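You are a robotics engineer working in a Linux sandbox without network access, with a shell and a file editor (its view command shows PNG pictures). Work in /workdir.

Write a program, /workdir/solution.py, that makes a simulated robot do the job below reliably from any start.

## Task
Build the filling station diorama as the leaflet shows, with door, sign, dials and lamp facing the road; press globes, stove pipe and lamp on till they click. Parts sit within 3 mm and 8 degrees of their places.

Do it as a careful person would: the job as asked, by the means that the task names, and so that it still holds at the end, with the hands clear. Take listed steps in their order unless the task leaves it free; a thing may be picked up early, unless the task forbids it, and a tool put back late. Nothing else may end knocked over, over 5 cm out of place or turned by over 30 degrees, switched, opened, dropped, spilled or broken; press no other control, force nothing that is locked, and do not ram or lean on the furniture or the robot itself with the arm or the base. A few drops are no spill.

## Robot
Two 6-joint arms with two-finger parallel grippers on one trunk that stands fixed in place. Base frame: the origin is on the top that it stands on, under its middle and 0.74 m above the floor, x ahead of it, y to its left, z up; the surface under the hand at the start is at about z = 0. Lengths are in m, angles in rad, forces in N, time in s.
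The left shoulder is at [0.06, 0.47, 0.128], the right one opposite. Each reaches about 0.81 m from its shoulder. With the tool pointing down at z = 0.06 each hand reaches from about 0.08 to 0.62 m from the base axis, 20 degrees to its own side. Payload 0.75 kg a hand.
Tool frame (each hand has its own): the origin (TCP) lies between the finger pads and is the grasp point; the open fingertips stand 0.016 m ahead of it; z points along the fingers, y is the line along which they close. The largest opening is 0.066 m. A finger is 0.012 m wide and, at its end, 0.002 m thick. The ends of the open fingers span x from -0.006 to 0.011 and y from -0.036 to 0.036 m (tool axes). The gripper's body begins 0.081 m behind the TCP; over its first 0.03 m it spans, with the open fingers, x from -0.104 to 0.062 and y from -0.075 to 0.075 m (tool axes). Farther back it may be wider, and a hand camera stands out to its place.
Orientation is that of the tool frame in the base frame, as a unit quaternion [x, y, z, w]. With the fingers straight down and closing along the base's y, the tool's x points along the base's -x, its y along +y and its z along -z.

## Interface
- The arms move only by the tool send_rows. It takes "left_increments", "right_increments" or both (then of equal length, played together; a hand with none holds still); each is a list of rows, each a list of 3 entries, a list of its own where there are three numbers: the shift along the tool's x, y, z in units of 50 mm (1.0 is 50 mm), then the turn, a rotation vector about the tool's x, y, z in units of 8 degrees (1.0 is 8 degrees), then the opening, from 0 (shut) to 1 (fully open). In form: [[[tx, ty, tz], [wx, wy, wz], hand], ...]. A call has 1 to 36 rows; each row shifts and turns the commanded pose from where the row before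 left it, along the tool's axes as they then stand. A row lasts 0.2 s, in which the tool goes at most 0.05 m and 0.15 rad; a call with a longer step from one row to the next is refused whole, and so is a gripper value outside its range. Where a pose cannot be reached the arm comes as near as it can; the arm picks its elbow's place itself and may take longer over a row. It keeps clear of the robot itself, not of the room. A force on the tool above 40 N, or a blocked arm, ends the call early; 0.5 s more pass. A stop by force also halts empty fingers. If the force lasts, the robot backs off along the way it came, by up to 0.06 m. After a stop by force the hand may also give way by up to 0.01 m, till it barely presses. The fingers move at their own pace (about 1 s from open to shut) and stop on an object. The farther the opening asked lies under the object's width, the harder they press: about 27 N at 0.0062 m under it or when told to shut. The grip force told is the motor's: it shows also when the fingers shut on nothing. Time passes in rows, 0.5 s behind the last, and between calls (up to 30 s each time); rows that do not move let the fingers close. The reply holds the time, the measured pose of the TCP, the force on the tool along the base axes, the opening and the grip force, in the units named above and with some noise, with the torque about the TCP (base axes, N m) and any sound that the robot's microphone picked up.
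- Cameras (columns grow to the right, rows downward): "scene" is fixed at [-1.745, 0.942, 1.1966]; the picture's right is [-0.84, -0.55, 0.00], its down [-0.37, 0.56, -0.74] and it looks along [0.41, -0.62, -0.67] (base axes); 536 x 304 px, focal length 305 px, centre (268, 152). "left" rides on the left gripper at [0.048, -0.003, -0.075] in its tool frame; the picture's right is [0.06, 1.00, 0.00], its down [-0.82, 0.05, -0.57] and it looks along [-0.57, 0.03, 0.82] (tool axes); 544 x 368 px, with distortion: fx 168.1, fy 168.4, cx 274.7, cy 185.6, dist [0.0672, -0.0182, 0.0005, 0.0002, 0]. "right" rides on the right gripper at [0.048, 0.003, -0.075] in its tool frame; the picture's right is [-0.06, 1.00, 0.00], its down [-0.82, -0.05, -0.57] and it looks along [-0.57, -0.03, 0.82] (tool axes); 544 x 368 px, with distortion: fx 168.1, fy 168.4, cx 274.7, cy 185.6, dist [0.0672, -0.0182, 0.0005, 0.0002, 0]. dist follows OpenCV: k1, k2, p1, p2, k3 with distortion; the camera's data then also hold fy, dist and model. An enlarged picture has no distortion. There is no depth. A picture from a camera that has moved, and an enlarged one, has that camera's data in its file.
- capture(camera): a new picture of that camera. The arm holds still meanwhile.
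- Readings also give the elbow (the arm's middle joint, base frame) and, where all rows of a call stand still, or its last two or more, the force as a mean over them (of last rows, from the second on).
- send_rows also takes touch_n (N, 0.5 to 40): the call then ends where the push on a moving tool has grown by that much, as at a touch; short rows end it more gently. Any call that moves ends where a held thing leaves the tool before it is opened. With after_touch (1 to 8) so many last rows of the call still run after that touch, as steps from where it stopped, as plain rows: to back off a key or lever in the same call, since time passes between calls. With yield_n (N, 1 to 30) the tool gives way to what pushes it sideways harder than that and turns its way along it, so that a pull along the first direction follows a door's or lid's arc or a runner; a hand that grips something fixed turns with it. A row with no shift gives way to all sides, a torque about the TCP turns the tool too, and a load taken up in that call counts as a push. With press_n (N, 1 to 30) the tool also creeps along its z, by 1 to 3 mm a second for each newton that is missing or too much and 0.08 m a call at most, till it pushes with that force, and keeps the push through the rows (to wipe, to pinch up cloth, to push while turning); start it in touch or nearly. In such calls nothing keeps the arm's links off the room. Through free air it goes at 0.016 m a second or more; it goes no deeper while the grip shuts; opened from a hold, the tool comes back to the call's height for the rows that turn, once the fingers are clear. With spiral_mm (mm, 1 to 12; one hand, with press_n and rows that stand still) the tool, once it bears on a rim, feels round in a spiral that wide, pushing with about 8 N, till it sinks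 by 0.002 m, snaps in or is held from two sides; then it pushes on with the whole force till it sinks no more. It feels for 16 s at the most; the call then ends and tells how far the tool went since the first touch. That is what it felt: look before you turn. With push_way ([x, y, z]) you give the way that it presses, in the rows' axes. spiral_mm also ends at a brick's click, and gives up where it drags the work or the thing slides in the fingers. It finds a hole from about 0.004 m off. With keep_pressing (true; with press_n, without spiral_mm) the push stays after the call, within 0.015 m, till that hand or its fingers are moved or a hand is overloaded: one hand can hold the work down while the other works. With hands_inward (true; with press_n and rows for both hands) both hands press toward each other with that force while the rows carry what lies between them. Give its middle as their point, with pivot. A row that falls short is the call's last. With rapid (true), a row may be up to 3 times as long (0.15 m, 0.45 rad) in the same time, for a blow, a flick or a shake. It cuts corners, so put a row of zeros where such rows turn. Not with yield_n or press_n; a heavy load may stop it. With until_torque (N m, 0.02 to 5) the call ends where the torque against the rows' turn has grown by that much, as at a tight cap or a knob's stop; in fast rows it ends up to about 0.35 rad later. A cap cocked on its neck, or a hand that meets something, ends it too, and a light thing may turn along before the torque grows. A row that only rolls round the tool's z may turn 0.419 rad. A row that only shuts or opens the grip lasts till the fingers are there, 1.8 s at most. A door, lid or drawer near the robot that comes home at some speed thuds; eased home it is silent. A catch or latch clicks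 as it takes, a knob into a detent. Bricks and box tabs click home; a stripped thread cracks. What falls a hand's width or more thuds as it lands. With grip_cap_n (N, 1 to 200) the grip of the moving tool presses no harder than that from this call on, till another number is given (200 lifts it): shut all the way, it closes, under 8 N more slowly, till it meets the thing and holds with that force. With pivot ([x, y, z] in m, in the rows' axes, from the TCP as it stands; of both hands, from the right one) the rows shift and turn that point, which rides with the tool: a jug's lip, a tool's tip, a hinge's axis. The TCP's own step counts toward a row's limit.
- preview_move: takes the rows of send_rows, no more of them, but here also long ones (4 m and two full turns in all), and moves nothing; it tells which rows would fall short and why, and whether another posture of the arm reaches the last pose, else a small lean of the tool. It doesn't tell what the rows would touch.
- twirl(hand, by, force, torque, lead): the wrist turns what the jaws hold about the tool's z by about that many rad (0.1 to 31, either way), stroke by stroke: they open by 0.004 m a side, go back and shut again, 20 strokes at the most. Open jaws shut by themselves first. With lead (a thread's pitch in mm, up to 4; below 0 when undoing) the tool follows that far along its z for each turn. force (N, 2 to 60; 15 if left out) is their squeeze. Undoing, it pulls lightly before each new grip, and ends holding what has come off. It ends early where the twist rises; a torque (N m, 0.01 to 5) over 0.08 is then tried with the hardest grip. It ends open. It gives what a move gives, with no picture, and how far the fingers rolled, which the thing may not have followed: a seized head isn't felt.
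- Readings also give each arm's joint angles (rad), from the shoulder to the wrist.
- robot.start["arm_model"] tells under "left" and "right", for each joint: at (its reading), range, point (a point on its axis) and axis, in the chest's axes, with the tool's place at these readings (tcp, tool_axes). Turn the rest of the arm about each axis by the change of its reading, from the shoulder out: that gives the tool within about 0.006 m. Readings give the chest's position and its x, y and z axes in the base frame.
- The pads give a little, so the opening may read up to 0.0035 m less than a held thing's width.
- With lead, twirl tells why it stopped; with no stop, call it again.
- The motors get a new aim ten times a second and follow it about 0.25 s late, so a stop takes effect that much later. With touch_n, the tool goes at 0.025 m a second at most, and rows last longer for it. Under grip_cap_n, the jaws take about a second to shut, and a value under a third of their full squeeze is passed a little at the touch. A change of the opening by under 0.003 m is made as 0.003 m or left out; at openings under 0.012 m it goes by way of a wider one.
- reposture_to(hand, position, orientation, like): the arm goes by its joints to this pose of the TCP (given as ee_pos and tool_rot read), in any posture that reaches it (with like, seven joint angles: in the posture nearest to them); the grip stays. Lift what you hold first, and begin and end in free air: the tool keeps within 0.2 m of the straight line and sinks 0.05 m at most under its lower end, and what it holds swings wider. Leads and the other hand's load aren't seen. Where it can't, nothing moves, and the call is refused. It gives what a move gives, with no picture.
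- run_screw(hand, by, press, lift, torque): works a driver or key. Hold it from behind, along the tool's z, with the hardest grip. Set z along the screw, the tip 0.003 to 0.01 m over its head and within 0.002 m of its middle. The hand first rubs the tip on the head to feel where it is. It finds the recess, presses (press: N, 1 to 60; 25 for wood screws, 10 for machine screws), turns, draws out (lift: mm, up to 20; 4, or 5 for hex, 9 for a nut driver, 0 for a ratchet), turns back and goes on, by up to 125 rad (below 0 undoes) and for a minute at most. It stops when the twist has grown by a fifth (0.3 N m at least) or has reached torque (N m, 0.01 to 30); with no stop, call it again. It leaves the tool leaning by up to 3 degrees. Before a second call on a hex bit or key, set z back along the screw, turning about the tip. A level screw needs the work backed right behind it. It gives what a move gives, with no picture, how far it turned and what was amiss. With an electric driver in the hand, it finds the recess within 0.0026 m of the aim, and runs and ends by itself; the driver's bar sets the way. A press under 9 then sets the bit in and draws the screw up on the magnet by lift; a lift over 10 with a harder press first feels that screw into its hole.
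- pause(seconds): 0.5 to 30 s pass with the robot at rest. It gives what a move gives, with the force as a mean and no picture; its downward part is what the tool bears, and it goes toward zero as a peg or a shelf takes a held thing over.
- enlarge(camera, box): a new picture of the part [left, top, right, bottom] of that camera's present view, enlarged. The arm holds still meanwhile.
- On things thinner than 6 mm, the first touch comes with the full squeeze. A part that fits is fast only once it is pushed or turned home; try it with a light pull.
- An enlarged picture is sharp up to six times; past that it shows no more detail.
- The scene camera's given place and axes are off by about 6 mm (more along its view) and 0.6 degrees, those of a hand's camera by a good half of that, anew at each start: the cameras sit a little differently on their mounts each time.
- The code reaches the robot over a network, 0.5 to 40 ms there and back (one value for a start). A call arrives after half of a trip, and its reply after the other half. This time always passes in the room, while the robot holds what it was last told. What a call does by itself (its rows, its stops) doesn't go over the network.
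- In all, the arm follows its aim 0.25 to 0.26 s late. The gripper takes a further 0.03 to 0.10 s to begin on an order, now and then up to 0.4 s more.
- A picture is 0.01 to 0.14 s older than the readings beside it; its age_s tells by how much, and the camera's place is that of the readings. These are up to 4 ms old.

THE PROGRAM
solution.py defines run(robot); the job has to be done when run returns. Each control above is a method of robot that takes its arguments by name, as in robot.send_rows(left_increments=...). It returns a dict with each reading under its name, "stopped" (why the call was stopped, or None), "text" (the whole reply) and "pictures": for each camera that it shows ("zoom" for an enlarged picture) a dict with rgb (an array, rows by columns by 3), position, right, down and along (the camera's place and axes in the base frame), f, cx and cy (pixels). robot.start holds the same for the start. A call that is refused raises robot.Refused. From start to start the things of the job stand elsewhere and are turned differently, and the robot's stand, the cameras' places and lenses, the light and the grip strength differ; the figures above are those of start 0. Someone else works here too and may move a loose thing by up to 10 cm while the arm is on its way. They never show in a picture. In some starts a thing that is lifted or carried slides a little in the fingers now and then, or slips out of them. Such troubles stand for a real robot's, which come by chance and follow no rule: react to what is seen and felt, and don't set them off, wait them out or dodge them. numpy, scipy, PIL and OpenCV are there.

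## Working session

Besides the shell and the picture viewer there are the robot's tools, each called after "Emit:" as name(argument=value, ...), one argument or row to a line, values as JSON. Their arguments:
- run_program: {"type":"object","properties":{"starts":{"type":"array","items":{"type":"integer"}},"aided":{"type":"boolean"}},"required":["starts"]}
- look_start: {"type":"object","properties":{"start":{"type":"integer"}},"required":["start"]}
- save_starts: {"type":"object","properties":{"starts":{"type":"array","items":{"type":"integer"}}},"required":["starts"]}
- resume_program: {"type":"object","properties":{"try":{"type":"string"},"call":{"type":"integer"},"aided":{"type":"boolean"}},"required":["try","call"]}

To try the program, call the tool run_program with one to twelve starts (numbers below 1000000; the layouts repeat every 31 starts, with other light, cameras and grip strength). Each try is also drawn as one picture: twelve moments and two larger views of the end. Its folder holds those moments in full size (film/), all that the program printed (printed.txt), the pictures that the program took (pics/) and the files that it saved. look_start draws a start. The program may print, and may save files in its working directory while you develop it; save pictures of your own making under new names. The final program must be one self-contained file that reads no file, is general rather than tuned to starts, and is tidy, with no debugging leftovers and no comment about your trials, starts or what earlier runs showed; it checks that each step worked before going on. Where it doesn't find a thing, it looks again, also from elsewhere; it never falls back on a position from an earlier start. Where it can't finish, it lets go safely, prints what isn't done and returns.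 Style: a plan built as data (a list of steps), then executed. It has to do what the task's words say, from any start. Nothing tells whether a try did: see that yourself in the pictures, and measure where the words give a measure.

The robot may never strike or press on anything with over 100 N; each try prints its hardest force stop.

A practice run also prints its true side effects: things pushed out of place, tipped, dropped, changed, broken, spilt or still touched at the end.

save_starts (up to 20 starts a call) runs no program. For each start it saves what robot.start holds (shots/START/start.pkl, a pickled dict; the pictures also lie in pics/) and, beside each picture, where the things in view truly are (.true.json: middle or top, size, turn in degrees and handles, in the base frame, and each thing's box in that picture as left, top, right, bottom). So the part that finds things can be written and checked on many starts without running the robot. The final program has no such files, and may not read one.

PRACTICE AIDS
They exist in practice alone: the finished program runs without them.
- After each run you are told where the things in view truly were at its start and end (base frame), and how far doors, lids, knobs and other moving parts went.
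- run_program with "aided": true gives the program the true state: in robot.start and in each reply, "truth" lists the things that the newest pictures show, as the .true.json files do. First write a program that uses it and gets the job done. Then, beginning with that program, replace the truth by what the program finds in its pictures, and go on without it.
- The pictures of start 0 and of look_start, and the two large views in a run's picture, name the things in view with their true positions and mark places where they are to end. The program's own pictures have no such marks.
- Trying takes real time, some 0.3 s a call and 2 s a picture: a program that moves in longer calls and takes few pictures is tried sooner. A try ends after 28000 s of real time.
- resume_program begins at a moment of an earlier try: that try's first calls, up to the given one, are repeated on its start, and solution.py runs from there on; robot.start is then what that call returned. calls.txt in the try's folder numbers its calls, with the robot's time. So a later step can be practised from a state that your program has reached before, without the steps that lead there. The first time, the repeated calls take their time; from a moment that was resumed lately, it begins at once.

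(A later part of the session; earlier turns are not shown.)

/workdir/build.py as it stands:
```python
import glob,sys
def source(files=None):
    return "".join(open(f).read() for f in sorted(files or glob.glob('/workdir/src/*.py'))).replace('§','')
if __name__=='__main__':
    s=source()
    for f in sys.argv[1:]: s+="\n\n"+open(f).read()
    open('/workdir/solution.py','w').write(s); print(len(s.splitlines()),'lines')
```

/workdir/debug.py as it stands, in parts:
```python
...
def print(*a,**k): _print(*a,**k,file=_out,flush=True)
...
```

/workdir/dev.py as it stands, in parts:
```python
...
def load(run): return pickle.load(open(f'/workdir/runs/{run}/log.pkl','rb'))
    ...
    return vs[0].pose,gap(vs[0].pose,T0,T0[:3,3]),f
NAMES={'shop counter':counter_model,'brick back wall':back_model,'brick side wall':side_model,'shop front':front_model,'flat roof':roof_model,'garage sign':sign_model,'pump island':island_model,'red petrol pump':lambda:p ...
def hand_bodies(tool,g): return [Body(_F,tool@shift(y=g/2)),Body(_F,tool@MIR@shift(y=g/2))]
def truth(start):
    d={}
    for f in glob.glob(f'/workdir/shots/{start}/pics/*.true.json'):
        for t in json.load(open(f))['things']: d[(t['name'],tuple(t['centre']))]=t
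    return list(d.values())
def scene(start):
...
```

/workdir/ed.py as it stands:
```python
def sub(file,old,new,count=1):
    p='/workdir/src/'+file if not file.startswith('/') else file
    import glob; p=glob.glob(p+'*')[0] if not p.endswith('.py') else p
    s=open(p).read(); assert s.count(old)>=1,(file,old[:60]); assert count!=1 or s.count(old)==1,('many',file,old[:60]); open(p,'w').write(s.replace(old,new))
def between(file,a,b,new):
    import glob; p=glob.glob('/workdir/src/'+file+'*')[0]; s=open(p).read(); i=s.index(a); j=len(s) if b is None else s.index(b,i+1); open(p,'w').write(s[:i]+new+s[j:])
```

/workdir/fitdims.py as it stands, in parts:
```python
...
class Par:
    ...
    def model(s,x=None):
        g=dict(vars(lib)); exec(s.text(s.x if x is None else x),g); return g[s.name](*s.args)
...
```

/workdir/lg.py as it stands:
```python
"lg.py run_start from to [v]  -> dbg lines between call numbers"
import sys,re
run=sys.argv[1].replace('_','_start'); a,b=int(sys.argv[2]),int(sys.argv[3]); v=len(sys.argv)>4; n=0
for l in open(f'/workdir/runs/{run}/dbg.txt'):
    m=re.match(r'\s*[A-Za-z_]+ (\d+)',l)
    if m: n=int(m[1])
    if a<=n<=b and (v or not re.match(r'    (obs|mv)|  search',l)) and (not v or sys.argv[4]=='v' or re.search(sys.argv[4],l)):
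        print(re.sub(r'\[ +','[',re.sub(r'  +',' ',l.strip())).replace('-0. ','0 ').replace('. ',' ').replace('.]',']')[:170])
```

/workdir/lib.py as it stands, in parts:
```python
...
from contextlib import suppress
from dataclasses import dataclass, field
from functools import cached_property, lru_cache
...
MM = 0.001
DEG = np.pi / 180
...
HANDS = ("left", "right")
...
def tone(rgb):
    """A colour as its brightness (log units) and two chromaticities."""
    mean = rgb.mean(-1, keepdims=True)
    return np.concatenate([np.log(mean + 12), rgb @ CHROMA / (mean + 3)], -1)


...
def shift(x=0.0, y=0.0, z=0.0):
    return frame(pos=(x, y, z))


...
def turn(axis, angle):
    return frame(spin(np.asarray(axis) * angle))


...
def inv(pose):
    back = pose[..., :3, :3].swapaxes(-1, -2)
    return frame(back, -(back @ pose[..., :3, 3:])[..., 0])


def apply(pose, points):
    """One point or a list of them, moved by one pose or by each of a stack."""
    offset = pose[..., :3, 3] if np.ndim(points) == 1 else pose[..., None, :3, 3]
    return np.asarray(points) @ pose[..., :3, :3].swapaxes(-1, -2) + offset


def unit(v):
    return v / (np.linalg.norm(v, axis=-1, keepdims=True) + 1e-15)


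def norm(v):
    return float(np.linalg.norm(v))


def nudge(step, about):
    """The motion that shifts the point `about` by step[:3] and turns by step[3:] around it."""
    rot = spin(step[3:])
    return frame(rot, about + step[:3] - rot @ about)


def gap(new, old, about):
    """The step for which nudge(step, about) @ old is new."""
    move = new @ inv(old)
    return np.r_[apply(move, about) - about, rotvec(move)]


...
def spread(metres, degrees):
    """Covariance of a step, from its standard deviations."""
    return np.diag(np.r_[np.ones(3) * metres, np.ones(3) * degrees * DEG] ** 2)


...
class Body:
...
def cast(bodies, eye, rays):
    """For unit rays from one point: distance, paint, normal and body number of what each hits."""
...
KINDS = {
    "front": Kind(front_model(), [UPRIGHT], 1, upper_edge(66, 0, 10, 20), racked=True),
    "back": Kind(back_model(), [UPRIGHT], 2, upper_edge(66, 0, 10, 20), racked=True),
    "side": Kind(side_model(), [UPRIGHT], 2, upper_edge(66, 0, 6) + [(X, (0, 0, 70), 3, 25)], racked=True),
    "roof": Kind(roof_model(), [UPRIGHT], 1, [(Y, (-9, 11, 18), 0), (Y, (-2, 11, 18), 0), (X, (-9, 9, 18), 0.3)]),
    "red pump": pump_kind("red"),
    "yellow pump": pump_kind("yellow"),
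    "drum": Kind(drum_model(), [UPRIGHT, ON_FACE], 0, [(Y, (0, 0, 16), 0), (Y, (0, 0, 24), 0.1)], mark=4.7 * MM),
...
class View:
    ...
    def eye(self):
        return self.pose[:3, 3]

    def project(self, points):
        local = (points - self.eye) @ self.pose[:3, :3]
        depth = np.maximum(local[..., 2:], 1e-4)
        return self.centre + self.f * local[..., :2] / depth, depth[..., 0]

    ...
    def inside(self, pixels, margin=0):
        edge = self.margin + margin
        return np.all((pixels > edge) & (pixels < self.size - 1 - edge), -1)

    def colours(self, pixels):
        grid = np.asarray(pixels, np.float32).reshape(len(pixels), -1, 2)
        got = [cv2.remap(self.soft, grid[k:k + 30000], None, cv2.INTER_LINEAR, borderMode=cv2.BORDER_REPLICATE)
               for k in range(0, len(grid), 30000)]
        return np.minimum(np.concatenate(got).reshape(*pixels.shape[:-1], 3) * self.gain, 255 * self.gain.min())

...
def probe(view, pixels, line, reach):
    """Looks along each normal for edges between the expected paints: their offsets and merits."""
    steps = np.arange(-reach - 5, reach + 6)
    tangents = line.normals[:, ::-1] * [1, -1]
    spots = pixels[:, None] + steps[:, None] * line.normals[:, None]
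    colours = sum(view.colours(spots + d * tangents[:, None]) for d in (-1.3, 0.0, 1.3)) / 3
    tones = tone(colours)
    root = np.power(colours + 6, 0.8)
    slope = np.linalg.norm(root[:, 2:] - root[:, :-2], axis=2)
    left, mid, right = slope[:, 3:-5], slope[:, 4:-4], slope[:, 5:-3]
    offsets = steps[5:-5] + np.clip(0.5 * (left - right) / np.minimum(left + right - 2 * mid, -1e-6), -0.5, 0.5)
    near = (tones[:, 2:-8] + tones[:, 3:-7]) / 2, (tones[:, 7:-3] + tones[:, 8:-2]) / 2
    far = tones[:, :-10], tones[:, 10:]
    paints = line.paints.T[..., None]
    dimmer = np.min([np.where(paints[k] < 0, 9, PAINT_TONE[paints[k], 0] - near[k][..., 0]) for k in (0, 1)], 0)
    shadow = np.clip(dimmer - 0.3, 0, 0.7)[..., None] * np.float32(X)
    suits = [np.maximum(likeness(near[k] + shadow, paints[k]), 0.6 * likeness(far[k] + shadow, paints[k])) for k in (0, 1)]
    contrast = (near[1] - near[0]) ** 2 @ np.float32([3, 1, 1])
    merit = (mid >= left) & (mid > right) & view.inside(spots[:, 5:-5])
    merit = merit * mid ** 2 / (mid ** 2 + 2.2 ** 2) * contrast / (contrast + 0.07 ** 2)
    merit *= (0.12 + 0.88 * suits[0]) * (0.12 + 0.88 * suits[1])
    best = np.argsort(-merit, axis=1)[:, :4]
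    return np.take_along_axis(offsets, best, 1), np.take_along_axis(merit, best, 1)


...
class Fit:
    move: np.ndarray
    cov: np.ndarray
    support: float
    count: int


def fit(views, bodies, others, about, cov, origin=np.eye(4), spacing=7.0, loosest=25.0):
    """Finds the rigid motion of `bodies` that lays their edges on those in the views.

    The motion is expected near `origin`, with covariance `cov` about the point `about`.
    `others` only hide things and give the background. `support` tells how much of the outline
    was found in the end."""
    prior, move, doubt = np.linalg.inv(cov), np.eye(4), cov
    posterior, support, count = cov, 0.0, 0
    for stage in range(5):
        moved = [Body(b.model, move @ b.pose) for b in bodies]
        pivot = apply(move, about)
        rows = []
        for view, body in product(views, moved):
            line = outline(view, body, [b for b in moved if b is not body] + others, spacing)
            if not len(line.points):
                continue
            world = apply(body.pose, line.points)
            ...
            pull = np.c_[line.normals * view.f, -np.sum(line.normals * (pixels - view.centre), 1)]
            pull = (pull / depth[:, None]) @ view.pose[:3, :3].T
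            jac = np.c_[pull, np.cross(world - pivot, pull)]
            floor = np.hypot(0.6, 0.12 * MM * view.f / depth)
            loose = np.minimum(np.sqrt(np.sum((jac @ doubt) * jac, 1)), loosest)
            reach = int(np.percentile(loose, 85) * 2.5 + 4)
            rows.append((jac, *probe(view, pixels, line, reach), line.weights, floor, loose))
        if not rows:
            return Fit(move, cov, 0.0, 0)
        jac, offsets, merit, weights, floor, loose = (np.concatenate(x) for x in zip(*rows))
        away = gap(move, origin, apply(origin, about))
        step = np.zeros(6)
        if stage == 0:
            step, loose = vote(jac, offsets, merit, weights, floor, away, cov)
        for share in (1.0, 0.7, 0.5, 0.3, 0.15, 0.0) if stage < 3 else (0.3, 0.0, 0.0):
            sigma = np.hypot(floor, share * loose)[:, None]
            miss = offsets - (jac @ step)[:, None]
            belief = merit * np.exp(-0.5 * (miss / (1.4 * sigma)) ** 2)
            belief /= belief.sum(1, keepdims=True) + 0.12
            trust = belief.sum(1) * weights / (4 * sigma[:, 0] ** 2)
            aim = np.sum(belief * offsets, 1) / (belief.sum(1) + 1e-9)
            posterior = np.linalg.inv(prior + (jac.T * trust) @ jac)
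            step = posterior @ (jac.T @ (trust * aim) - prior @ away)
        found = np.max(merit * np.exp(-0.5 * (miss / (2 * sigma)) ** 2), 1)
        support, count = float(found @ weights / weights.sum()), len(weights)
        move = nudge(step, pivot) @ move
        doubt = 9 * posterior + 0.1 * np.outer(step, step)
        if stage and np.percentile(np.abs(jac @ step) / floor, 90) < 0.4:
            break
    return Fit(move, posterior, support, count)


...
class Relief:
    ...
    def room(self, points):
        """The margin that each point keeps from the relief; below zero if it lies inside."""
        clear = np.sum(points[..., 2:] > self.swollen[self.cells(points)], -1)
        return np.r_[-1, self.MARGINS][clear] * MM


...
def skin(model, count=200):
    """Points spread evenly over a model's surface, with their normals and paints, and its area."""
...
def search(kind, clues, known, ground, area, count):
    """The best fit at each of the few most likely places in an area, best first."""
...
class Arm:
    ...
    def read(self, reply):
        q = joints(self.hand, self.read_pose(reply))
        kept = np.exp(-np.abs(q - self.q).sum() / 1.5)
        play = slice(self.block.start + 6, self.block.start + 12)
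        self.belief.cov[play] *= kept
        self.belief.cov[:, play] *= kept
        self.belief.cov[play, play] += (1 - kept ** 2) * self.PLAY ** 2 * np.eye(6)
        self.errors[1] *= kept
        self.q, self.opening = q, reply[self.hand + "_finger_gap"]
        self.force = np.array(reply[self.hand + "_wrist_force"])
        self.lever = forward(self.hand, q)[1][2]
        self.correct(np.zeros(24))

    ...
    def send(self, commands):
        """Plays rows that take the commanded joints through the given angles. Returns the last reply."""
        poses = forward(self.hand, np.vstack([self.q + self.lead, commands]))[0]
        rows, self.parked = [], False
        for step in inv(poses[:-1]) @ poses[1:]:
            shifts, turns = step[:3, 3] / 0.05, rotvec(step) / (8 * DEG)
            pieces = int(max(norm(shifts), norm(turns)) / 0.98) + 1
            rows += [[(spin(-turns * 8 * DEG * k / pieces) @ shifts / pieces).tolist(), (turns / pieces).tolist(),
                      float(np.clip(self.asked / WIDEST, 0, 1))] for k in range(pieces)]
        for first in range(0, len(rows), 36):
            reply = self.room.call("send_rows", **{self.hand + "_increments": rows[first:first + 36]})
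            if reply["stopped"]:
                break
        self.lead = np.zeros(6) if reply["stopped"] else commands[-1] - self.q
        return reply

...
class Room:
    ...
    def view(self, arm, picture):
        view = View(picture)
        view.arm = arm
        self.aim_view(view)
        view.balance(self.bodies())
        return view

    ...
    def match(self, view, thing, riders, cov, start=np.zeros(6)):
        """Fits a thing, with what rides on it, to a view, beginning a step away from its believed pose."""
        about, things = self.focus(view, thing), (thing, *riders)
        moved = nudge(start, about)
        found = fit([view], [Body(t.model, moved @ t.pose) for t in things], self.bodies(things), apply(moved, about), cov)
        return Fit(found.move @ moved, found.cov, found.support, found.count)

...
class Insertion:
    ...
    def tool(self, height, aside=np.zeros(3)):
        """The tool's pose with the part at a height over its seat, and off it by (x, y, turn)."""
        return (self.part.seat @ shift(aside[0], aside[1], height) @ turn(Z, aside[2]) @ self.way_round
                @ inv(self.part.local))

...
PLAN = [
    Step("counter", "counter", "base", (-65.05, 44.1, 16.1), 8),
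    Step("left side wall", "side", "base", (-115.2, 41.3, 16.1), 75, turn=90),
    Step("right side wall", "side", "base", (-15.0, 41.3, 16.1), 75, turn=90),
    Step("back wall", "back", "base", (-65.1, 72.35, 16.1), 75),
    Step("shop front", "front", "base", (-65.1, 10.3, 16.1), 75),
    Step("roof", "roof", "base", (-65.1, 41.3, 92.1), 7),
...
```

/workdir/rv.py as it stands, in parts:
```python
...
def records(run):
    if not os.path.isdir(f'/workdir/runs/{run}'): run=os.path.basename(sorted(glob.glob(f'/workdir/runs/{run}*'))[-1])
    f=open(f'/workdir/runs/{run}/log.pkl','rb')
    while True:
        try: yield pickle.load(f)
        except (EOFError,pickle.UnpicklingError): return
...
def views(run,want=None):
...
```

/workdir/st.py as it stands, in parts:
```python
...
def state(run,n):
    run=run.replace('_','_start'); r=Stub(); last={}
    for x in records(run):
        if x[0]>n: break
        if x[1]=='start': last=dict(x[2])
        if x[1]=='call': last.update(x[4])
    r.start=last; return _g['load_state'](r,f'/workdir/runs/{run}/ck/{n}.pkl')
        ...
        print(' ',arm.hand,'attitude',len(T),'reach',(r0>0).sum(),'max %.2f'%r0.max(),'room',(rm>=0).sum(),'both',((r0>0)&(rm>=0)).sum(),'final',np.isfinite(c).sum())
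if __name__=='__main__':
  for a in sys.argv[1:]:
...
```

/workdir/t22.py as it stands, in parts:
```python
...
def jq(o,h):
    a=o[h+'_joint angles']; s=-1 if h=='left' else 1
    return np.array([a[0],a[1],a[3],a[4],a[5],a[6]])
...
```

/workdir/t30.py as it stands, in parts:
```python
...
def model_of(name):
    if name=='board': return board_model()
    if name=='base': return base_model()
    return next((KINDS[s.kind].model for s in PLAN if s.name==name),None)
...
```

View /workdir/v/a.png

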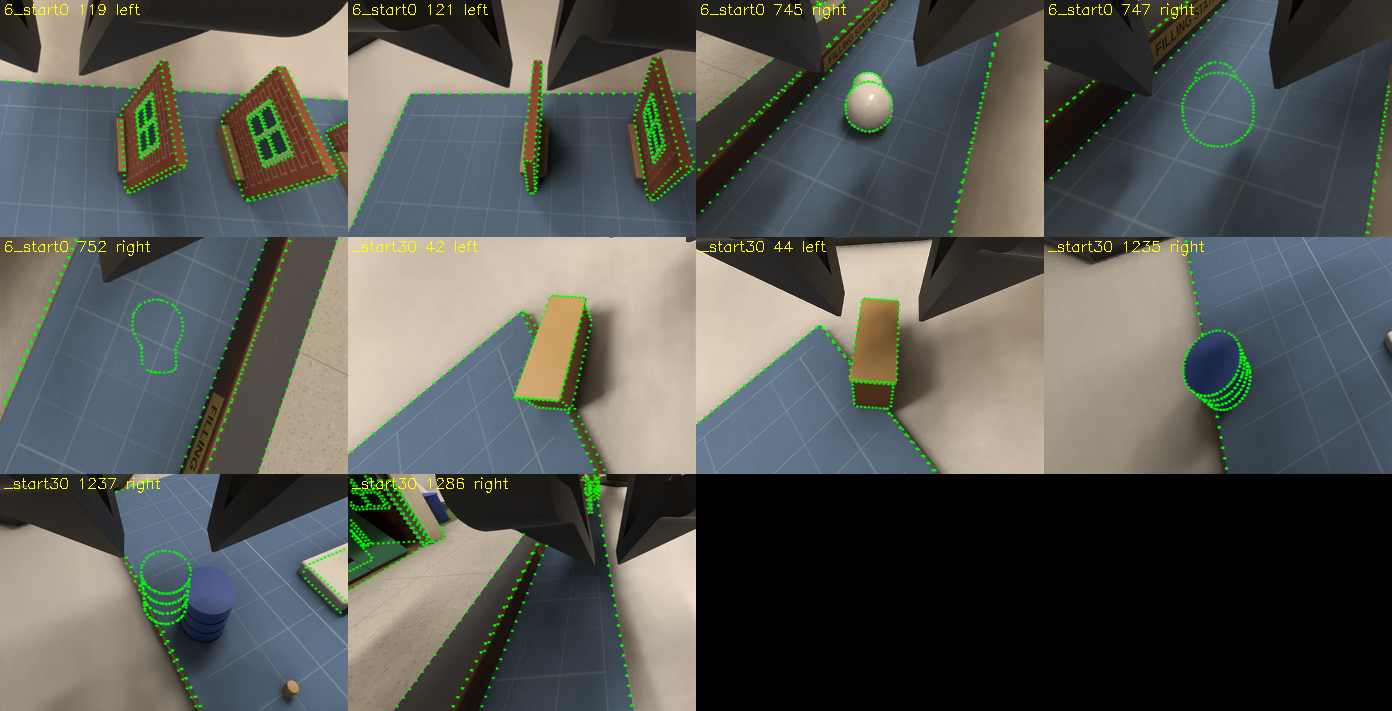

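```bash
cd /workdir && cat > t41.py <<'E'
from st import *
PATCH={'sign':((-30,30),(13,26)),'shop front':((15,35),(22,70)),'red pump':((-6.5,6.5),(9,49)),'yellow pump':((-6.5,6.5),(9,49))}
TN={'sign':'garage sign','shop front':'shop front','red pump':'red petrol pump','yellow pump':'yellow petrol pump'}
def pattern(view,model,pose,patch,others):
    sight=unit(apply(inv(pose),view.eye)-model.middle); side=np.sign(sight[1])
    x,z=np.meshgrid(*(np.arange(a,b,.5)*MM for a,b in patch))
    P=apply(pose,np.c_[x.ravel(),np.full(x.size,side*model.high[1]),z.ravel()])
    reach=np.linalg.norm(P-view.eye,axis=1); px=view.project(P)[0]
    free=(view.inside(px)&(cast(others+view.hand,view.eye,unit(P-view.eye))[0]>reach-2*MM)).reshape(x.shape)
    free=cv2.erode(np.uint8(free),np.ones((13,13)))>0
    t=tone(view.colours(px)).reshape(*x.shape,3)
    d=cv2.GaussianBlur(t,(0,0),1.5)-cv2.GaussianBlur(t,(0,0),6)
    d=np.linalg.norm(d,axis=2)
    return side,abs(sight[1]),view.f*MM/reach.mean(),free.mean(),np.median(d[free]) if free.any() else 0, d[free].mean() if free.any() else 0
rows=[]
for run in sys.argv[1:]:
    st=int(run.split('_')[1]); full=run.replace('_','_start')
    ck=min(int(os.path.basename(f)[:-4]) for f in glob.glob(f'runs/{full}/ck/*.pkl')); room=state(run,ck)
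    T=truth(st); first={p.name:p.pose for p in room.parts if p.found}
    for v in views(full).values():
        if not v.things: continue
        things={**first,**v.things} if v.n<=ck else v.things
        for name in PATCH:
            if name not in things or name not in first: continue
            pose=things[name]; part=next(p for p in room.parts if p.name==name)
            if norm(apply(pose,part.centre)-apply(first[name],part.centre))>.004: continue
            if not v.inside(v.project(apply(pose,part.centre))[0]): continue
            O=[Body(model_of(k) or next(p.model for p in room.parts if p.name==k),q) for k,q in things.items() if k!=name]
            f=fit([v],[Body(part.model,pose)],O+[TABLE],apply(pose,part.centre),spread(1.5*MM,1.)); pose=f.move@pose
            r=pattern(v,part.model,pose,PATCH[name],O)
            t=[t for t in T if t['name']==TN[name]]
            ok='?' 
            if t and not t[0].get('tilt'): ok=int(np.cos(np.arctan2(pose[1,0],pose[0,0])-t[0]['yaw']*DEG)>0)
            if r[3]>.4 and r[1]>.12: rows.append((name,'?' if ok=='?' else 'front' if (r[0]<0)==ok else 'back',run,v.n,ok)+r[1:])
pickle.dump(rows,open('v/t41.pkl','wb'))
for name in PATCH:
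  for s in('front','back','?'):
    R=sorted([r for r in rows if r[:2]==(name,s)],key=lambda r:r[5])
    print(name,s,len(R),'wrong belief in',{r[2] for r in R if r[4]==0},'\n  ',' '.join('%d/%d:%d'%(r[5]*100,r[6]*10,r[8]*1000) for r in R[::max(1,len(R)//26)]))
E
ls shots | tr '\n' ' '; time python t41.py 016_0 016_1 016_9 016_30
```

```text
0 1 10 11 12 13 14 15 16 17 18 19 2 20 21 22 23 24 25 26 27 28 29 3 30 4 5 6 7 8 9 sign front 205 wrong belief in {'016_1', '016_9', '016_30', '016_0'} 
   12/5:20 14/8:20 16/10:34 18/10:39 19/22:55 25/11:39 27/11:65 27/6:31 29/12:66 30/7:32 32/7:27 33/7:31 38/10:63 40/13:85 41/11:50 41/6:23 42/10:73 42/4:14 43/6:23 44/5:44 45/11:75 49/17:123 58/10:50 59/10:61 60/6:29 60/15:99 61/6:46 73/4:32 76/4:32 81/4:27
sign back 0 wrong belief in set() 
   
sign ? 0 wrong belief in set() 
   
shop front front 33 wrong belief in set() 
   13/18:38 16/18:55 17/18:77 36/14:123 37/13:119 37/15:122 37/14:121 37/6:55 37/6:50 38/13:126 38/13:129 39/15:138 39/7:66 39/15:136 41/13:136 44/19:108 44/7:104 46/18:113 75/17:151 81/19:112 84/7:121 85/19:180 85/16:173 87/20:204 87/17:191 89/14:215 89/12:201 91/14:175 91/14:174 95/2:21 96/2:19 96/2:15 97/2:18
shop front back 21 wrong belief in set() 
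   12/5:8 12/6:7 14/6:10 15/13:11 15/8:6 15/13:5 16/12:12 16/7:11 16/12:6 16/7:6 17/13:8 17/14:8 17/13:10 18/8:6 21/16:9 41/13:14 73/7:7 79/4:12 84/5:10 84/4:7 87/4:6
shop front ? 0 wrong belief in set() 
   
red pump front 17 wrong belief in set() 
   12/3:14 17/12:69 17/12:69 29/18:94 32/5:43 32/3:53 33/5:43 33/5:47 33/5:44 34/5:48 34/5:47 35/5:46 62/15:235 64/6:134 69/14:193 76/11:230 77/11:232
red pump back 10 wrong belief in set() 
   18/13:6 18/13:7 19/7:6 19/7:7 19/7:8 19/13:7 24/7:10 25/12:9 26/7:9 26/12:8
red pump ? 59 wrong belief in set() 
   14/5:22 14/9:16 16/5:17 17/10:13 23/8:10 32/2:30 33/2:29 33/14:139 34/14:117 35/4:58 44/9:136 44/5:91 46/7:173 51/4:50 52/4:61 58/21:213 59/17:8 64/5:85 64/5:87 69/20:9 75/6:9 91/41:267 93/24:113 94/24:231 94/11:186 97/39:223 99/7:103 99/12:149 99/7:116 99/12:161
yellow pump front 41 wrong belief in set() 
   14/2:8 14/2:8 14/2:8 15/2:7 16/13:23 19/13:51 19/13:54 20/13:40 20/13:40 24/12:45 26/28:82 27/12:87 28/12:87 31/4:38 31/8:84 31/8:83 31/21:113 32/23:99 32/8:85 32/9:107 36/4:40 36/11:56 36/4:42 36/4:42 36/4:43 37/4:41 37/4:43 38/4:43 39/21:141 40/26:120 52/20:150 52/21:36 60/17:139 60/17:140 60/6:75 60/4:98 61/13:158 71/26:174 77/11:210 77/11:182 79/35:245
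yellow pump back 34 wrong belief in set() 
   12/4:15 13/7:15 16/20:11 16/20:12 16/12:11 16/7:17 17/4:15 17/4:15 17/4:15 18/4:15 20/2:8 20/2:9 20/2:10 20/2:8 20/2:8 20/2:10 21/2:10 23/13:5 23/7:7 24/13:6 24/7:6 25/30:7 36/7:8 36/7:7 44/7:13 44/12:13 44/12:13 45/5:14 45/10:10 50/15:30 51/15:18 61/18:47 61/17:4 84/2:19
yellow pump ? 19 wrong belief in set() 
   20/29:58 43/7:53 43/12:92 44/7:56 44/12:98 62/6:97 62/11:141 66/5:5 70/5:75 71/5:81 71/5:76 72/5:78 75/7:5 77/10:148 77/5:108 84/9:4 91/3:21 93/21:4 93/22:4
real	0m40.465s
user	0m41.311s
sys	0m3.581s
```

```bash
cd /workdir && cp -r src src_ctx6 && python - <<'E'
from ed import *
sub('30','''    merit = merit * mid ** 2 / (mid ** 2 + 2.2 ** 2) * contrast / (contrast + 0.07 ** 2)
    merit *= (0.12 + 0.88 * suits[0]) * (0.12 + 0.88 * suits[1])
    best = np.argsort(-merit, axis=1)[:, :4]
    return np.take_along_axis(offsets, best, 1), np.take_along_axis(merit, best, 1)
''','''    strength = peak * mid ** 2 / (mid ** 2 + 2.2 ** 2) * contrast / (contrast + 0.07 ** 2)
    merit = strength * (0.12 + 0.88 * suits[0]) * (0.12 + 0.88 * suits[1])
    best = np.argsort(-merit, axis=1)[:, :4]
    return [np.take_along_axis(x, best, 1) for x in (offsets, merit, strength)]
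''')
sub('30','    merit = (mid >= left) & (mid > right)','    peak = (mid >= left) & (mid > right)')
sub('30','their offsets and merits.','their offsets, merits and bare strengths.')
sub('30','''    support: float
    count: int
''','''    support: float = 0.0
    shape: float = 0.0
    count: int = 0
''')
sub('30','''    was found in the end."""''','''    was found in the end between the right colours, `shape` how much between any."""''')
sub('30','    posterior, support, count = cov, 0.0, 0\n','')
sub('30','return Fit(move, cov, 0.0, 0)','return Fit(move, cov)')
sub('30','jac, offsets, merit, weights, floor, loose = (np','jac, offsets, merit, strength, weights, floor, loose = (np')
sub('30','''        found = np.max(merit * np.exp(-0.5 * (miss / (2 * sigma)) ** 2), 1)
        support, count = float(found @ weights / weights.sum()), len(weights)
''','')
sub('30','''    return Fit(move, posterior, support, count)
''','''    support, shape = (np.max(x * np.exp(-0.5 * (miss / (2 * sigma)) ** 2), 1) @ weights / weights.sum() for x in (merit, strength))
    return Fit(move, posterior, support, shape, len(weights))
''')
sub('55','return Fit(found.move @ moved, found.cov, found.support, found.count)','return replace(found, move=found.move @ moved)')
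sub('00','import dataclass, field','import dataclass, replace')
E
grep -n "field(" src/*.py; cat > t42.py <<'E'
"regain events offline"
from st import *
def events(run):
    full=run.replace('_','_start'); ev=[]
    for l in open(f'runs/{full}/dbg.txt'):
        m=re.match(r'  regain (\d+) t\d+ (.*) sup',l)
        if m: ev.append((int(m[1]),m[2]))
    V=views(full,{n for n,_ in ev}); R=[r for r in records(full) if r[1]=='view']
    dbg=open(f'runs/{full}/dbg.txt').read()
    for n,name in ev:
        if n not in V: continue
        v=V[n]; step=next(s for s in PLAN if s.name==name); kind=KINDS[step.kind]
        placed=bool(re.search(rf'  check ({n}|{n+1}) ',dbg))
        prev=[r for r in R if r[2]<n and name in r[8]][-1]
        if placed: pose=v.things[step.host]@shift(*np.array(step.at)*MM)@turn(Z,step.turn*DEG)
        else:
            prev=[r for r in R if r[2]<n and r[9]==name and r[3]==v.side][-1]
            if not re.search(rf'  grip {n-2} t\d+ 0.0',dbg): pose=v.tool@inv(prev[5])@prev[8][name]
            else: continue
        O=[Body(model_of(k) or KINDS[next(s.kind for s in PLAN if s.name==k)].model,q) for k,q in v.things.items() if k!=name]+[TABLE]
        yield n,name,placed,v,Body(kind.model,pose),O
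def trial(v,b,O,placed):
    c=b.middle; near=fit([v],[b],O,c,spread(.8*MM,1.2))
    best=None
    axes=[v.tool[:3,1]] if not placed else [X,Y]
    steps=[np.zeros(6)]+[np.r_[np.cross(a*t*DEG,c-apply(v.tool,np.array([.004,0,.008])))*(not placed),a*t*DEG] for a in axes for t in(-30,-15,15,30)]+[np.r_[v.tool[:3,k]*t*MM,0,0,0] for k in(0,2) for t in(-10,-5,5,10)]
    F=[]
    for s in steps:
        M=nudge(s,c); f=fit([v],[Body(b.model,M@b.pose)],O,apply(M,c),spread(3*MM,7.)); f.move=f.move@M
        f.d=np.linalg.norm(apply(f.move@b.pose,skin(b.model)[0])-apply(b.pose,skin(b.model)[0]),axis=1).max(); F.append(f)
    F=[f for f in F if f.d>2.5*MM and f.count>.6*near.count]
    return near,max(F,key=lambda f:f.support+f.shape,default=None)
if __name__=='__main__':
  for run in sys.argv[1:]:
    run,hi=run.split(':')
    for n,name,placed,v,b,O in events(run):
        if n>int(hi): break
        near,far=trial(v,b,O,placed)
        print(run[4:],n,name[:9],'P' if placed else 'H','%.2f %.2f n%d'%(near.support,near.shape,near.count),far and '| %.2f %.2f n%d d%.0f'%(far.support,far.shape,far.count,far.d*1e3),'<<<' if far and far.support+far.shape>near.support+near.shape else '')
E
python build.py >/dev/null; (python t42.py 016_0:810 016_9:175 > v/o1.txt &  python t42.py 016_1:560 016_30:230 > v/o2.txt; wait); paste <(cut -c1-62 v/o1.txt) <(cut -c1-62 v/o2.txt) | column -t -s$'\t'
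```

```text
bash: column: command not found
```

```bash
cd /workdir && cat v/o1.txt v/o2.txt | sed 's/0\././g' | awk '{printf "%-58s", $0; if (NR%2==0) print ""}'
```

```text
0 53 counter H .10 .36 n68 | .28 .87 n77 d14 <<<          0 57 counter H .10 .43 n68 | .29 .86 n77 d14 <<<          
0 61 counter H .24 .36 n70 | .55 .93 n77 d14 <<<          0 89 counter H .11 .43 n69 | .24 .88 n74 d8 <<<           
0 93 counter H .14 .45 n69 | .29 .90 n73 d8 <<<           0 114 counter P .49 .88 n72 | .40 .80 n61 d7              
0 115 counter P .44 .82 n106 | .47 .85 n89 d3 <<<         0 146 left side H .44 .86 n49 | .43 .86 n50 d3            
0 166 left side P .35 .73 n44 | .38 .85 n32 d6 <<<        0 167 left side P .42 .95 n134 | .41 .93 n125 d4          
0 183 right sid H .47 .85 n74 | .51 .91 n71 d7 <<<        0 198 right sid P .65 .89 n21 | .64 .85 n22 d5            
0 199 right sid P .51 .94 n138 | .54 .94 n123 d5 <<<      0 217 back wall H .51 .86 n55 | .53 .89 n53 d3 <<<        
0 232 back wall P .39 .88 n58 | .41 .91 n58 d3 <<<        0 233 back wall P .51 .81 n32 | .52 .83 n33 d6 <<<        
0 252 shop fron H .28 .71 n105 | .24 .87 n134 d13 <<<     0 277 shop fron P .46 .88 n37 | .47 .88 n34 d11 <<<       
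0 278 shop fron P .48 .92 n244 | .06 .34 n232 d29         0 298 roof H .64 .92 n222 | .30 .51 n234 d16              
0 315 roof P .61 .88 n239 None                            0 316 roof P .66 .89 n319 | .22 .45 n351 d30              
0 331 stove pip H .13 .82 n71 | .14 .88 n71 d3 <<<        0 335 stove pip H .13 .83 n72 | .14 .89 n72 d3 <<<        
0 339 stove pip H .67 .82 n69 | .76 .88 n71 d3 <<<        0 363 stove pip H .10 .84 n70 | .10 .75 n75 d5            
0 367 stove pip H .10 .83 n70 | .09 .74 n77 d4            0 371 stove pip H .75 .88 n69 | .55 .71 n72 d4            
0 393 stove pip H .47 .98 n69 | .40 .86 n72 d3            0 430 sign H .37 .71 n44 | .44 .88 n52 d8 <<<             
0 450 sign P .21 .75 n52 | .53 .70 n35 d14 <<<            0 451 sign P .42 .83 n48 | .46 .76 n54 d7                 
0 456 sign H .10 .25 n54 | .49 .60 n67 d41 <<<            0 458 sign H .14 .20 n63 | .29 .57 n50 d44 <<<            
0 483 oil drum H .50 .87 n152 | .33 .66 n177 d12          0 497 oil drum P .51 .79 n179 | .28 .60 n145 d5           
0 498 oil drum P .51 .77 n89 | .50 .82 n90 d3 <<<         0 521 fence H .46 .89 n65 | .42 .81 n68 d5                
0 536 fence P .69 .94 n73 | .69 .90 n66 d11               0 537 fence P .38 .77 n247 | .38 .77 n247 d5              
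0 555 pump isla H .42 .77 n100 | .46 .75 n102 d4 <<<      0 570 pump isla P .57 .83 n88 | .56 .81 n88 d3            
0 571 pump isla P .51 .73 n132 | .51 .74 n132 d4 <<<      0 587 red pump H .35 .94 n186 | .16 .62 n179 d19          
0 609 red pump H .56 .91 n73 | .57 .85 n68 d3             0 629 red pump P .54 .88 n158 | .30 .51 n180 d11          
0 630 red pump P .59 .92 n82 | .60 .93 n82 d3 <<<         0 647 yellow pu H .55 .85 n60 | .33 .61 n67 d8            
0 662 yellow pu P .46 .87 n77 | .30 .53 n86 d20           0 663 yellow pu P .48 .89 n147 | .49 .88 n145 d3 <<<      
0 682 lamp H .46 .90 n79 | .37 .74 n85 d7                 0 718 red pump' H .70 .80 n48 | .75 .85 n35 d10 <<<       
0 781 yellow pu H .70 .84 n48 | .73 .86 n36 d10 <<<       9 56 counter H .58 .88 n72 | .23 .39 n76 d14              
9 76 counter P .63 .91 n73 | .53 .84 n61 d5               9 77 counter P .47 .83 n103 | .48 .85 n87 d3 <<<          
9 93 left side H .62 .89 n67 | .55 .81 n66 d6             9 106 left side P .39 .79 n47 | .42 .84 n48 d5 <<<        
9 107 left side P .63 .95 n130 | .61 .95 n133 d3          9 125 right sid H .57 .85 n71 | .57 .84 n70 d3            
9 140 right sid P .41 .78 n43 | .46 .82 n29 d7 <<<        9 141 right sid P .48 .94 n137 | .44 .92 n125 d4          
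9 160 back wall H .65 .84 n47 | .69 .83 n48 d8 <<<        9 172 back wall P .37 .77 n58 | .35 .83 n41 d32 <<<       
9 173 back wall P .41 .89 n31 | .46 .90 n36 d6 <<<        1 56 counter H .58 .89 n70 | .38 .61 n70 d5               
1 69 counter P .59 .87 n71 | .57 .85 n63 d3               1 70 counter P .44 .80 n105 | .50 .86 n86 d3 <<<          
1 89 left side H .66 .91 n64 | .67 .89 n61 d3             1 109 left side P .44 .80 n48 | .53 .82 n42 d5 <<<        
1 110 left side P .48 .96 n120 | .47 .96 n121 d3          1 128 right sid H .49 .83 n66 | .53 .81 n64 d6 <<<        
1 141 right sid P .43 .79 n26 | .53 .82 n29 d12 <<<       1 142 right sid P .49 .92 n144 | .50 .91 n131 d3 <<<      
1 160 back wall H .68 .87 n51 | .70 .89 n48 d5 <<<        1 173 back wall P .36 .85 n58 | .45 .83 n38 d10 <<<       
1 174 back wall P .47 .77 n32 | .46 .76 n30 d8            1 192 shop fron H .47 .87 n47 | .54 .86 n83 d7 <<<        
1 230 shop fron P .27 .96 n119 | .27 .95 n103 d6          1 231 shop fron P .28 .77 n70 | .53 .90 n45 d12 <<<       
1 237 shop fron H .01 .08 n56 | .04 .29 n40 d30 <<<       1 239 shop fron H .01 .21 n54 | .02 .32 n60 d4 <<<        
1 249 shop fron H .35 .73 n34 | .46 .94 n35 d24 <<<       1 254 shop fron H .57 .92 n34 | .59 .94 n34 d9 <<<        
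1 258 shop fron H .43 .92 n35 | .45 .91 n34 d4 <<<        1 261 shop fron H .43 .90 n35 | .46 .89 n35 d3 <<<        
1 409 roof H .45 .88 n174 | .22 .50 n162 d34              1 429 roof P .57 .88 n207 | .44 .73 n205 d6               
1 430 roof P .69 .87 n334 | .34 .48 n319 d9               1 449 stove pip H .63 .90 n64 | .48 .60 n55 d6            
1 489 sign H .52 .79 n57 | .54 .81 n56 d5 <<<             1 504 sign P .48 .82 n57 | .55 .83 n36 d5 <<<             
1 505 sign P .42 .68 n49 | .44 .73 n50 d4 <<<             1 526 oil drum H .62 .74 n140 | .38 .52 n175 d9           
1 550 oil drum H .35 .90 n189 | .33 .77 n164 d8           30 63 counter H .39 .81 n71 | .43 .89 n71 d3 <<<          
30 83 counter P .44 .85 n74 | .35 .65 n103 d4             30 84 counter P .47 .84 n104 | .48 .86 n88 d3 <<<         
30 101 left side H .58 .86 n62 | .59 .89 n61 d4 <<<       30 116 left side P .48 .85 n48 | .50 .88 n48 d3 <<<       
30 117 left side P .47 .96 n109 | .48 .95 n108 d3         30 133 right sid H .48 .85 n68 | .55 .88 n63 d5 <<<       
30 153 right sid P .59 .84 n25 | .63 .88 n17 d5 <<<       30 154 right sid P .50 .93 n140 | .51 .91 n127 d4         
30 171 back wall H .57 .91 n50 | .54 .90 n49 d5           30 203 back wall P .37 .83 n59 | .43 .85 n36 d3 <<<       
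30 204 back wall P .57 .88 n31 | .59 .89 n45 d10 <<<      30 224 shop fron H .41 .74 n109 | .43 .80 n106 d8 <<<     
```

```bash
cd /workdir && cat > t43.py <<'E'
from st import *
rng=np.random.default_rng(0)
def mod(k): return model_of(k) or KINDS[next(s.kind for s in PLAN if s.name==k)].model
for a in sys.argv[1:]:
    run,lo,hi=a.split(':'); full=run.replace('_','_start'); out={'base':[],'board':[],'off':[]}
    V=[v for v in views(full).values() if v.things and int(lo)<=v.n<=int(hi)]
    for v in V[::max(1,len(V)//45)]:
        for name in('base','board','off'):
            k=name.replace('off','base'); b=Body(mod(k),v.things[k]); O=[Body(mod(j),q) for j,q in v.things.items() if j!=k]+[TABLE]
            if name=='off': a_=rng.uniform(0,7); b.pose=shift(.006*np.cos(a_),.006*np.sin(a_))@b.pose
            f=fit([v],[b],O,v.eye+.15*v.pose[:3,2],spread(.8*MM,.3))
            if f.count>=12 and (name!='off' or norm(gap(f.move,np.eye(4),b.middle)[:2])<.004): out[name].append((f.shape,f.support,f.count))
    for k,x in out.items():
        x=np.array(x); print(a,k,len(x),'shape',np.percentile(x[:,0],[0,10,50,90,100]).round(2),'sup',np.percentile(x[:,1],[0,10,50,90,100]).round(2))
E
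(python t43.py 016_0:3:800 016_9:200:500 > v/o1.txt & python t43.py 016_1:3:1100 016_30:3:220 > v/o2.txt; wait); cat v/o1.txt v/o2.txt
```

```text
Shell command timed out.
Tool interaction exceeded 880.0 seconds.
```

```bash

```

```text
(no output)
```

```bash
cd /workdir; ps aux | grep python | head; free -m; cat v/o1.txt v/o2.txt; df -h /workdir | tail -1; du -sh runs
```

```text
agent     6468  0.0  0.0   4320  2680 ?        S    20:22   0:00 grep python
               total        used        free      shared  buff/cache   available
Mem:            3984         288        3786          13          69        3696
Swap:              0           0           0
/dev/vda        252G  5.5G   76G   7% /
3.4G	runs
```

```bash
cd /workdir && sed -i 's/    V=\[v for v in views(full).values() if v.things and int(lo)<=v.n<=int(hi)\]/    N=sorted({r[2] for r in records(full) if r[1]=="view" and int(lo)<=r[2]<=int(hi)}); V=[v for v in views(full,set(N[::max(1,len(N)\/\/45)])).values() if v.things]/' t43.py && timeout 400 python t43.py 016_0:3:800 016_9:200:500 016_1:3:1100 016_30:3:220
```

```text
016_0:3:800 base 32 shape [0.59 0.71 0.78 0.82 0.89] sup [0.28 0.46 0.55 0.67 0.72]
016_0:3:800 board 45 shape [0.69 0.85 0.94 0.98 0.99] sup [0.19 0.55 0.83 0.9  0.92]
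016_0:3:800 off 18 shape [0.32 0.41 0.68 0.75 0.86] sup [0.15 0.21 0.47 0.64 0.75]
016_9:200:500 base 50 shape [0.03 0.12 0.24 0.45 0.54] sup [0.   0.01 0.03 0.11 0.41]
016_9:200:500 board 59 shape [0.44 0.58 0.85 0.98 0.98] sup [0.17 0.38 0.67 0.93 0.98]
016_9:200:500 off 49 shape [0.03 0.09 0.24 0.39 0.68] sup [0.   0.01 0.03 0.11 0.2 ]
016_1:3:1100 base 37 shape [0.37 0.55 0.77 0.82 0.95] sup [0.17 0.27 0.49 0.6  0.71]
016_1:3:1100 board 39 shape [0.67 0.79 0.96 0.98 0.99] sup [0.21 0.44 0.85 0.93 0.94]
016_1:3:1100 off 25 shape [0.23 0.26 0.54 0.71 0.78] sup [0.06 0.06 0.27 0.46 0.5 ]
016_30:3:220 base 52 shape [0.69 0.76 0.81 0.86 0.88] sup [0.43 0.48 0.59 0.66 0.75]
016_30:3:220 board 74 shape [0.61 0.83 0.97 0.99 0.99] sup [0.19 0.66 0.86 0.94 0.97]
016_30:3:220 off 23 shape [0.34 0.37 0.54 0.74 0.78] sup [0.16 0.21 0.28 0.53 0.6 ]
```

```bash
cd /workdir && python lg.py 016_30 1596 1813 '^(?!    obs.*(board|base))' | cut -c1-170 | grep  'plan\|STOP\|Setb\|grip\|seek\|press' | head -30; cat > t44.py <<'E'
from rv import *
run=sys.argv[1].replace('_','_start'); want=eval('['+sys.argv[2]+']')
for r in records(run):
    if r[1]=='call' and r[0] in want and 'time' in r[4]:
        for h in HANDS:
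            if h+'_increments' in r[3]: print(r[0],h,np.array(r[4][h+'_joint angles']).round(2),'tcp',r[4][h+'_ee_pos'],'elbow',r[4][h+'_elbow'],r[4][h+'_wrist_force'],r[4]['stopped'])
E
timeout 100 python t44.py 016_30 1730,1731,1732,1733,1734,1735,1736
```

```text
plan 1596 t1894 yellow pump's globe left 8.2 tilt 36 az -119 cam up > tilt 42 az -90 cam lo final [0 0 17] w20 d12
grip 1599 t1908 66.0 -> 65.5 F 0.0 moved [0.2 0 0 0 0 -0.1]
Setback: the yellow pump's globe is not where it was thought to be.
grip 1603 t1919 29.0 -> 28.9 F 0.1 moved [-0.5 0.3 0.5 -0.1 0.1 -0.1]
seek 1613 t1933 yellow pump's globe 0.40 [121 144 9]
seek 1649 t1971 shop front 0.00 [326 20 64]
seek 1649 t1971 yellow pump's globe 0.35 [122 146 9]
seek 1685 t2015 shop front -0.01 [326 20 64]
seek 1685 t2015 yellow pump's globe 0.45 [122 145 9]
seek 1721 t2062 shop front 0.04 [326 21 64]
plan 1721 t2062 yellow pump's globe left 8.0 tilt 48 az 50 cam lo > tilt 30 az -91 cam up final [0 0 17] w20 d12
STOPPED 1735 send_rows stopped in row 16 (left hand): the arm was blocked (forearm on the robot's body); the commanded pose is now the measured one
Setback: the left arm was stopped: stopped in row 16 (left hand): the arm was blocked (forearm on the robot's body); the commanded pose is now the measured one.
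grip 1736 t2094 29.0 -> 28.9 F 0.1 moved [-0.2 0.1 -0.1 0 0 0 ]
plan 1737 t2094 yellow pump's globe right 7.2 tilt 47 az 51 cam lo > tilt 30 az -91 cam up final [0 0 17] w20 d6
grip 1740 t2110 66.0 -> 65.9 F 0.1 moved [0 0 -0.1 0 0 0 ]
plan 1743 t2121 yellow pump's globe right 4.5 tilt 6 az 63 cam up > tilt 6 az -123 cam up final [0 0 17] w20 d6
plan 1746 t2133 yellow pump's globe right 8.0 tilt 40 az 55 cam up > tilt 36 az -76 cam lo final [0 0 17] w20 d12
grip 1762 t2149 0.0 -> 0.0 F 26.1 moved [0 0 0 0 0 0]
Setback: the fingers did not close on the yellow pump's globe as they should.
grip 1763 t2150 29.0 -> 28.9 F 0.0 moved [-0.2 -0.8 0.1 0.3 0 -0.3]
plan 1764 t2151 yellow pump's globe right 7.8 tilt 39 az 56 cam lo > tilt 35 az -1 cam up final [0 0 17] w20 d12
grip 1777 t2171 0.0 -> 18.3 F 33.1 moved [0.5 0.2 0.1 0 0.1 0.1]
bear 1804 t2202 [0 0 -6] read [0.6 6.6 11.8] moved [-0.7 -1 -0.4 0 -0.1 0.2] {'hardest press of base, trunk or arm so far': '44 N', 'stops so far': 1}
bear 1805 t2204 [0 0 -9] read [-0.3 5.4 17.1] moved [-0.3 -0.4 -0.9 0 0.1 0 ] {'heard': 'snap', 'hardest press of base, trunk or arm so far': '44 N', 'stops so far': 1}
press 1805 t2204 None offset [0.4 0.3 0.6 0.3 0.3 1.1] sd
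bear 1806 t2205 [0 0 0] read [1.2 9 3.6] moved [0 -0.6 0.5 -0.1 -0.3 0.3] {'hardest press of base, trunk or arm so far': '44 N', 'stops so far': 1}
grip 1807 t2206 29.0 -> 28.5 F 0.0 moved [-0.1 0 0 0.2 -0.1 0.3]
grip 1813 t2221 66.0 -> 65.9 F 0.0 moved [-0.3 0.8 -1.3 0.3 -0.1 0 ]
1730 left [ 1.73  0.42  0.    1.59 -0.34  1.9   2.64] tcp [0.0708, 0.1495, 0.1166] elbow [0.0309, 0.2958, 0.378] [0.9, 8.1, 1.5] None
1731 left [ 1.73  0.42  0.    1.59 -0.34  1.9   2.64] tcp [0.0709, 0.1486, 0.1154] elbow [0.0311, 0.2951, 0.3769] [-0.7, -1.4, 5.2] None
1732 left [ 1.73  0.43  0.    1.6  -0.34  1.89  2.64] tcp [0.072, 0.1495, 0.1112] elbow [0.0309, 0.2938, 0.3759] [-0.7, 0.4, 6.0] None
1733 left [ 1.73  0.43  0.    1.6  -0.34  1.88  2.64] tcp [0.0728, 0.1498, 0.1088] elbow [0.031, 0.2932, 0.3757] [-0.1, 0.2, 6.6] None
1734 left [ 1.73  0.43  0.    1.6  -0.34  1.88  2.64] tcp [0.0729, 0.1499, 0.1086] elbow [0.031, 0.2932, 0.3757] [-1.0, 1.6, 5.7] None
1735 left [ 1.68  0.51  0.    1.66 -0.38  1.69  2.69] tcp [0.0974, 0.1419, 0.0526] elbow [0.0381, 0.273, 0.361] [0.6, -0.7, -2.5] stopped in row 16 (left hand): the arm was blocked (forearm on the robot's body); the commanded pose is now the measured one
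1736 left [ 1.68  0.51  0.    1.66 -0.38  1.69  2.69] tcp [0.0974, 0.142, 0.0528] elbow [0.0381, 0.273, 0.361] [0.2, -0.4, -2.5] None
```

```bash
cd /workdir && python - <<'E'
import cv2,glob
a=cv2.imread('start0/pics/000_scene.png'); print(a.shape)
b=cv2.imread(sorted(glob.glob('shots/30/pics/*scene*.png'))[0]); print(b.shape)
cv2.imwrite('v/a.png',cv2.resize(b[20:170,180:400],None,fx=4,fy=4,interpolation=cv2.INTER_CUBIC))
E
```

```text
(304, 536, 3)
(304, 536, 3)
```

View /workdir/v/a.png

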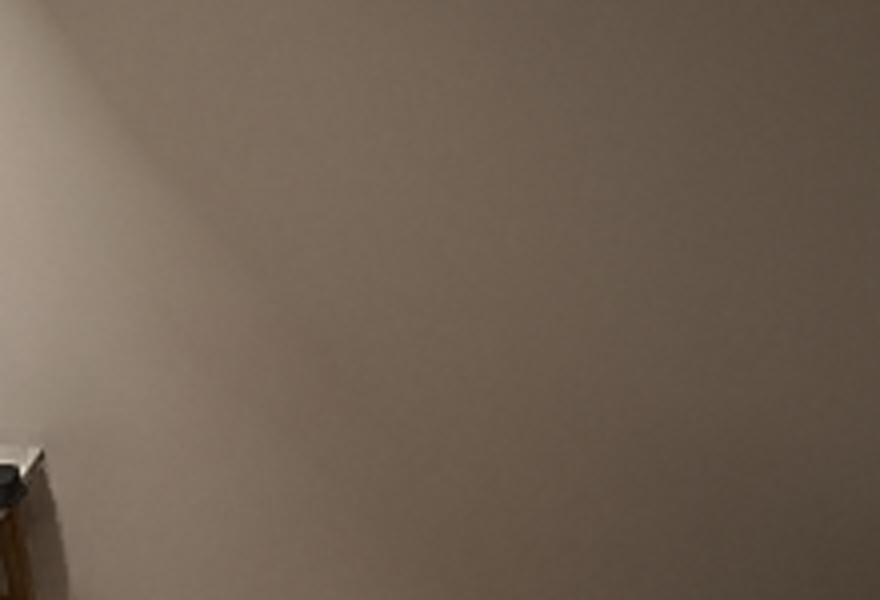

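```bash
cd /workdir && python - <<'E'
import cv2,glob,json,numpy as np
ims=[]
for s in (0,30):
    f=sorted(glob.glob(f'shots/{s}/pics/*scene.png'))[0]; b=cv2.imread(f); j=json.load(open(f[:-4]+'.json')); j=j.get('camera',j) if isinstance(j.get('camera'),dict) else j
    d=np.array([0.1,0,0.15])-j['position']; u=int(j['cx']+j['f']*(d@j['right'])/(d@j['along'])); v=int(j['cy']+j['f']*(d@j['down'])/(d@j['along']))
    p=cv2.copyMakeBorder(b,200,200,200,200,0)[v+140:v+260,u+115:u+285]
    ims.append(cv2.resize(p,None,fx=4,fy=4,interpolation=cv2.INTER_CUBIC))
cv2.imwrite('v/a.png',np.hstack(ims))
E
```

```text
(no output)
```

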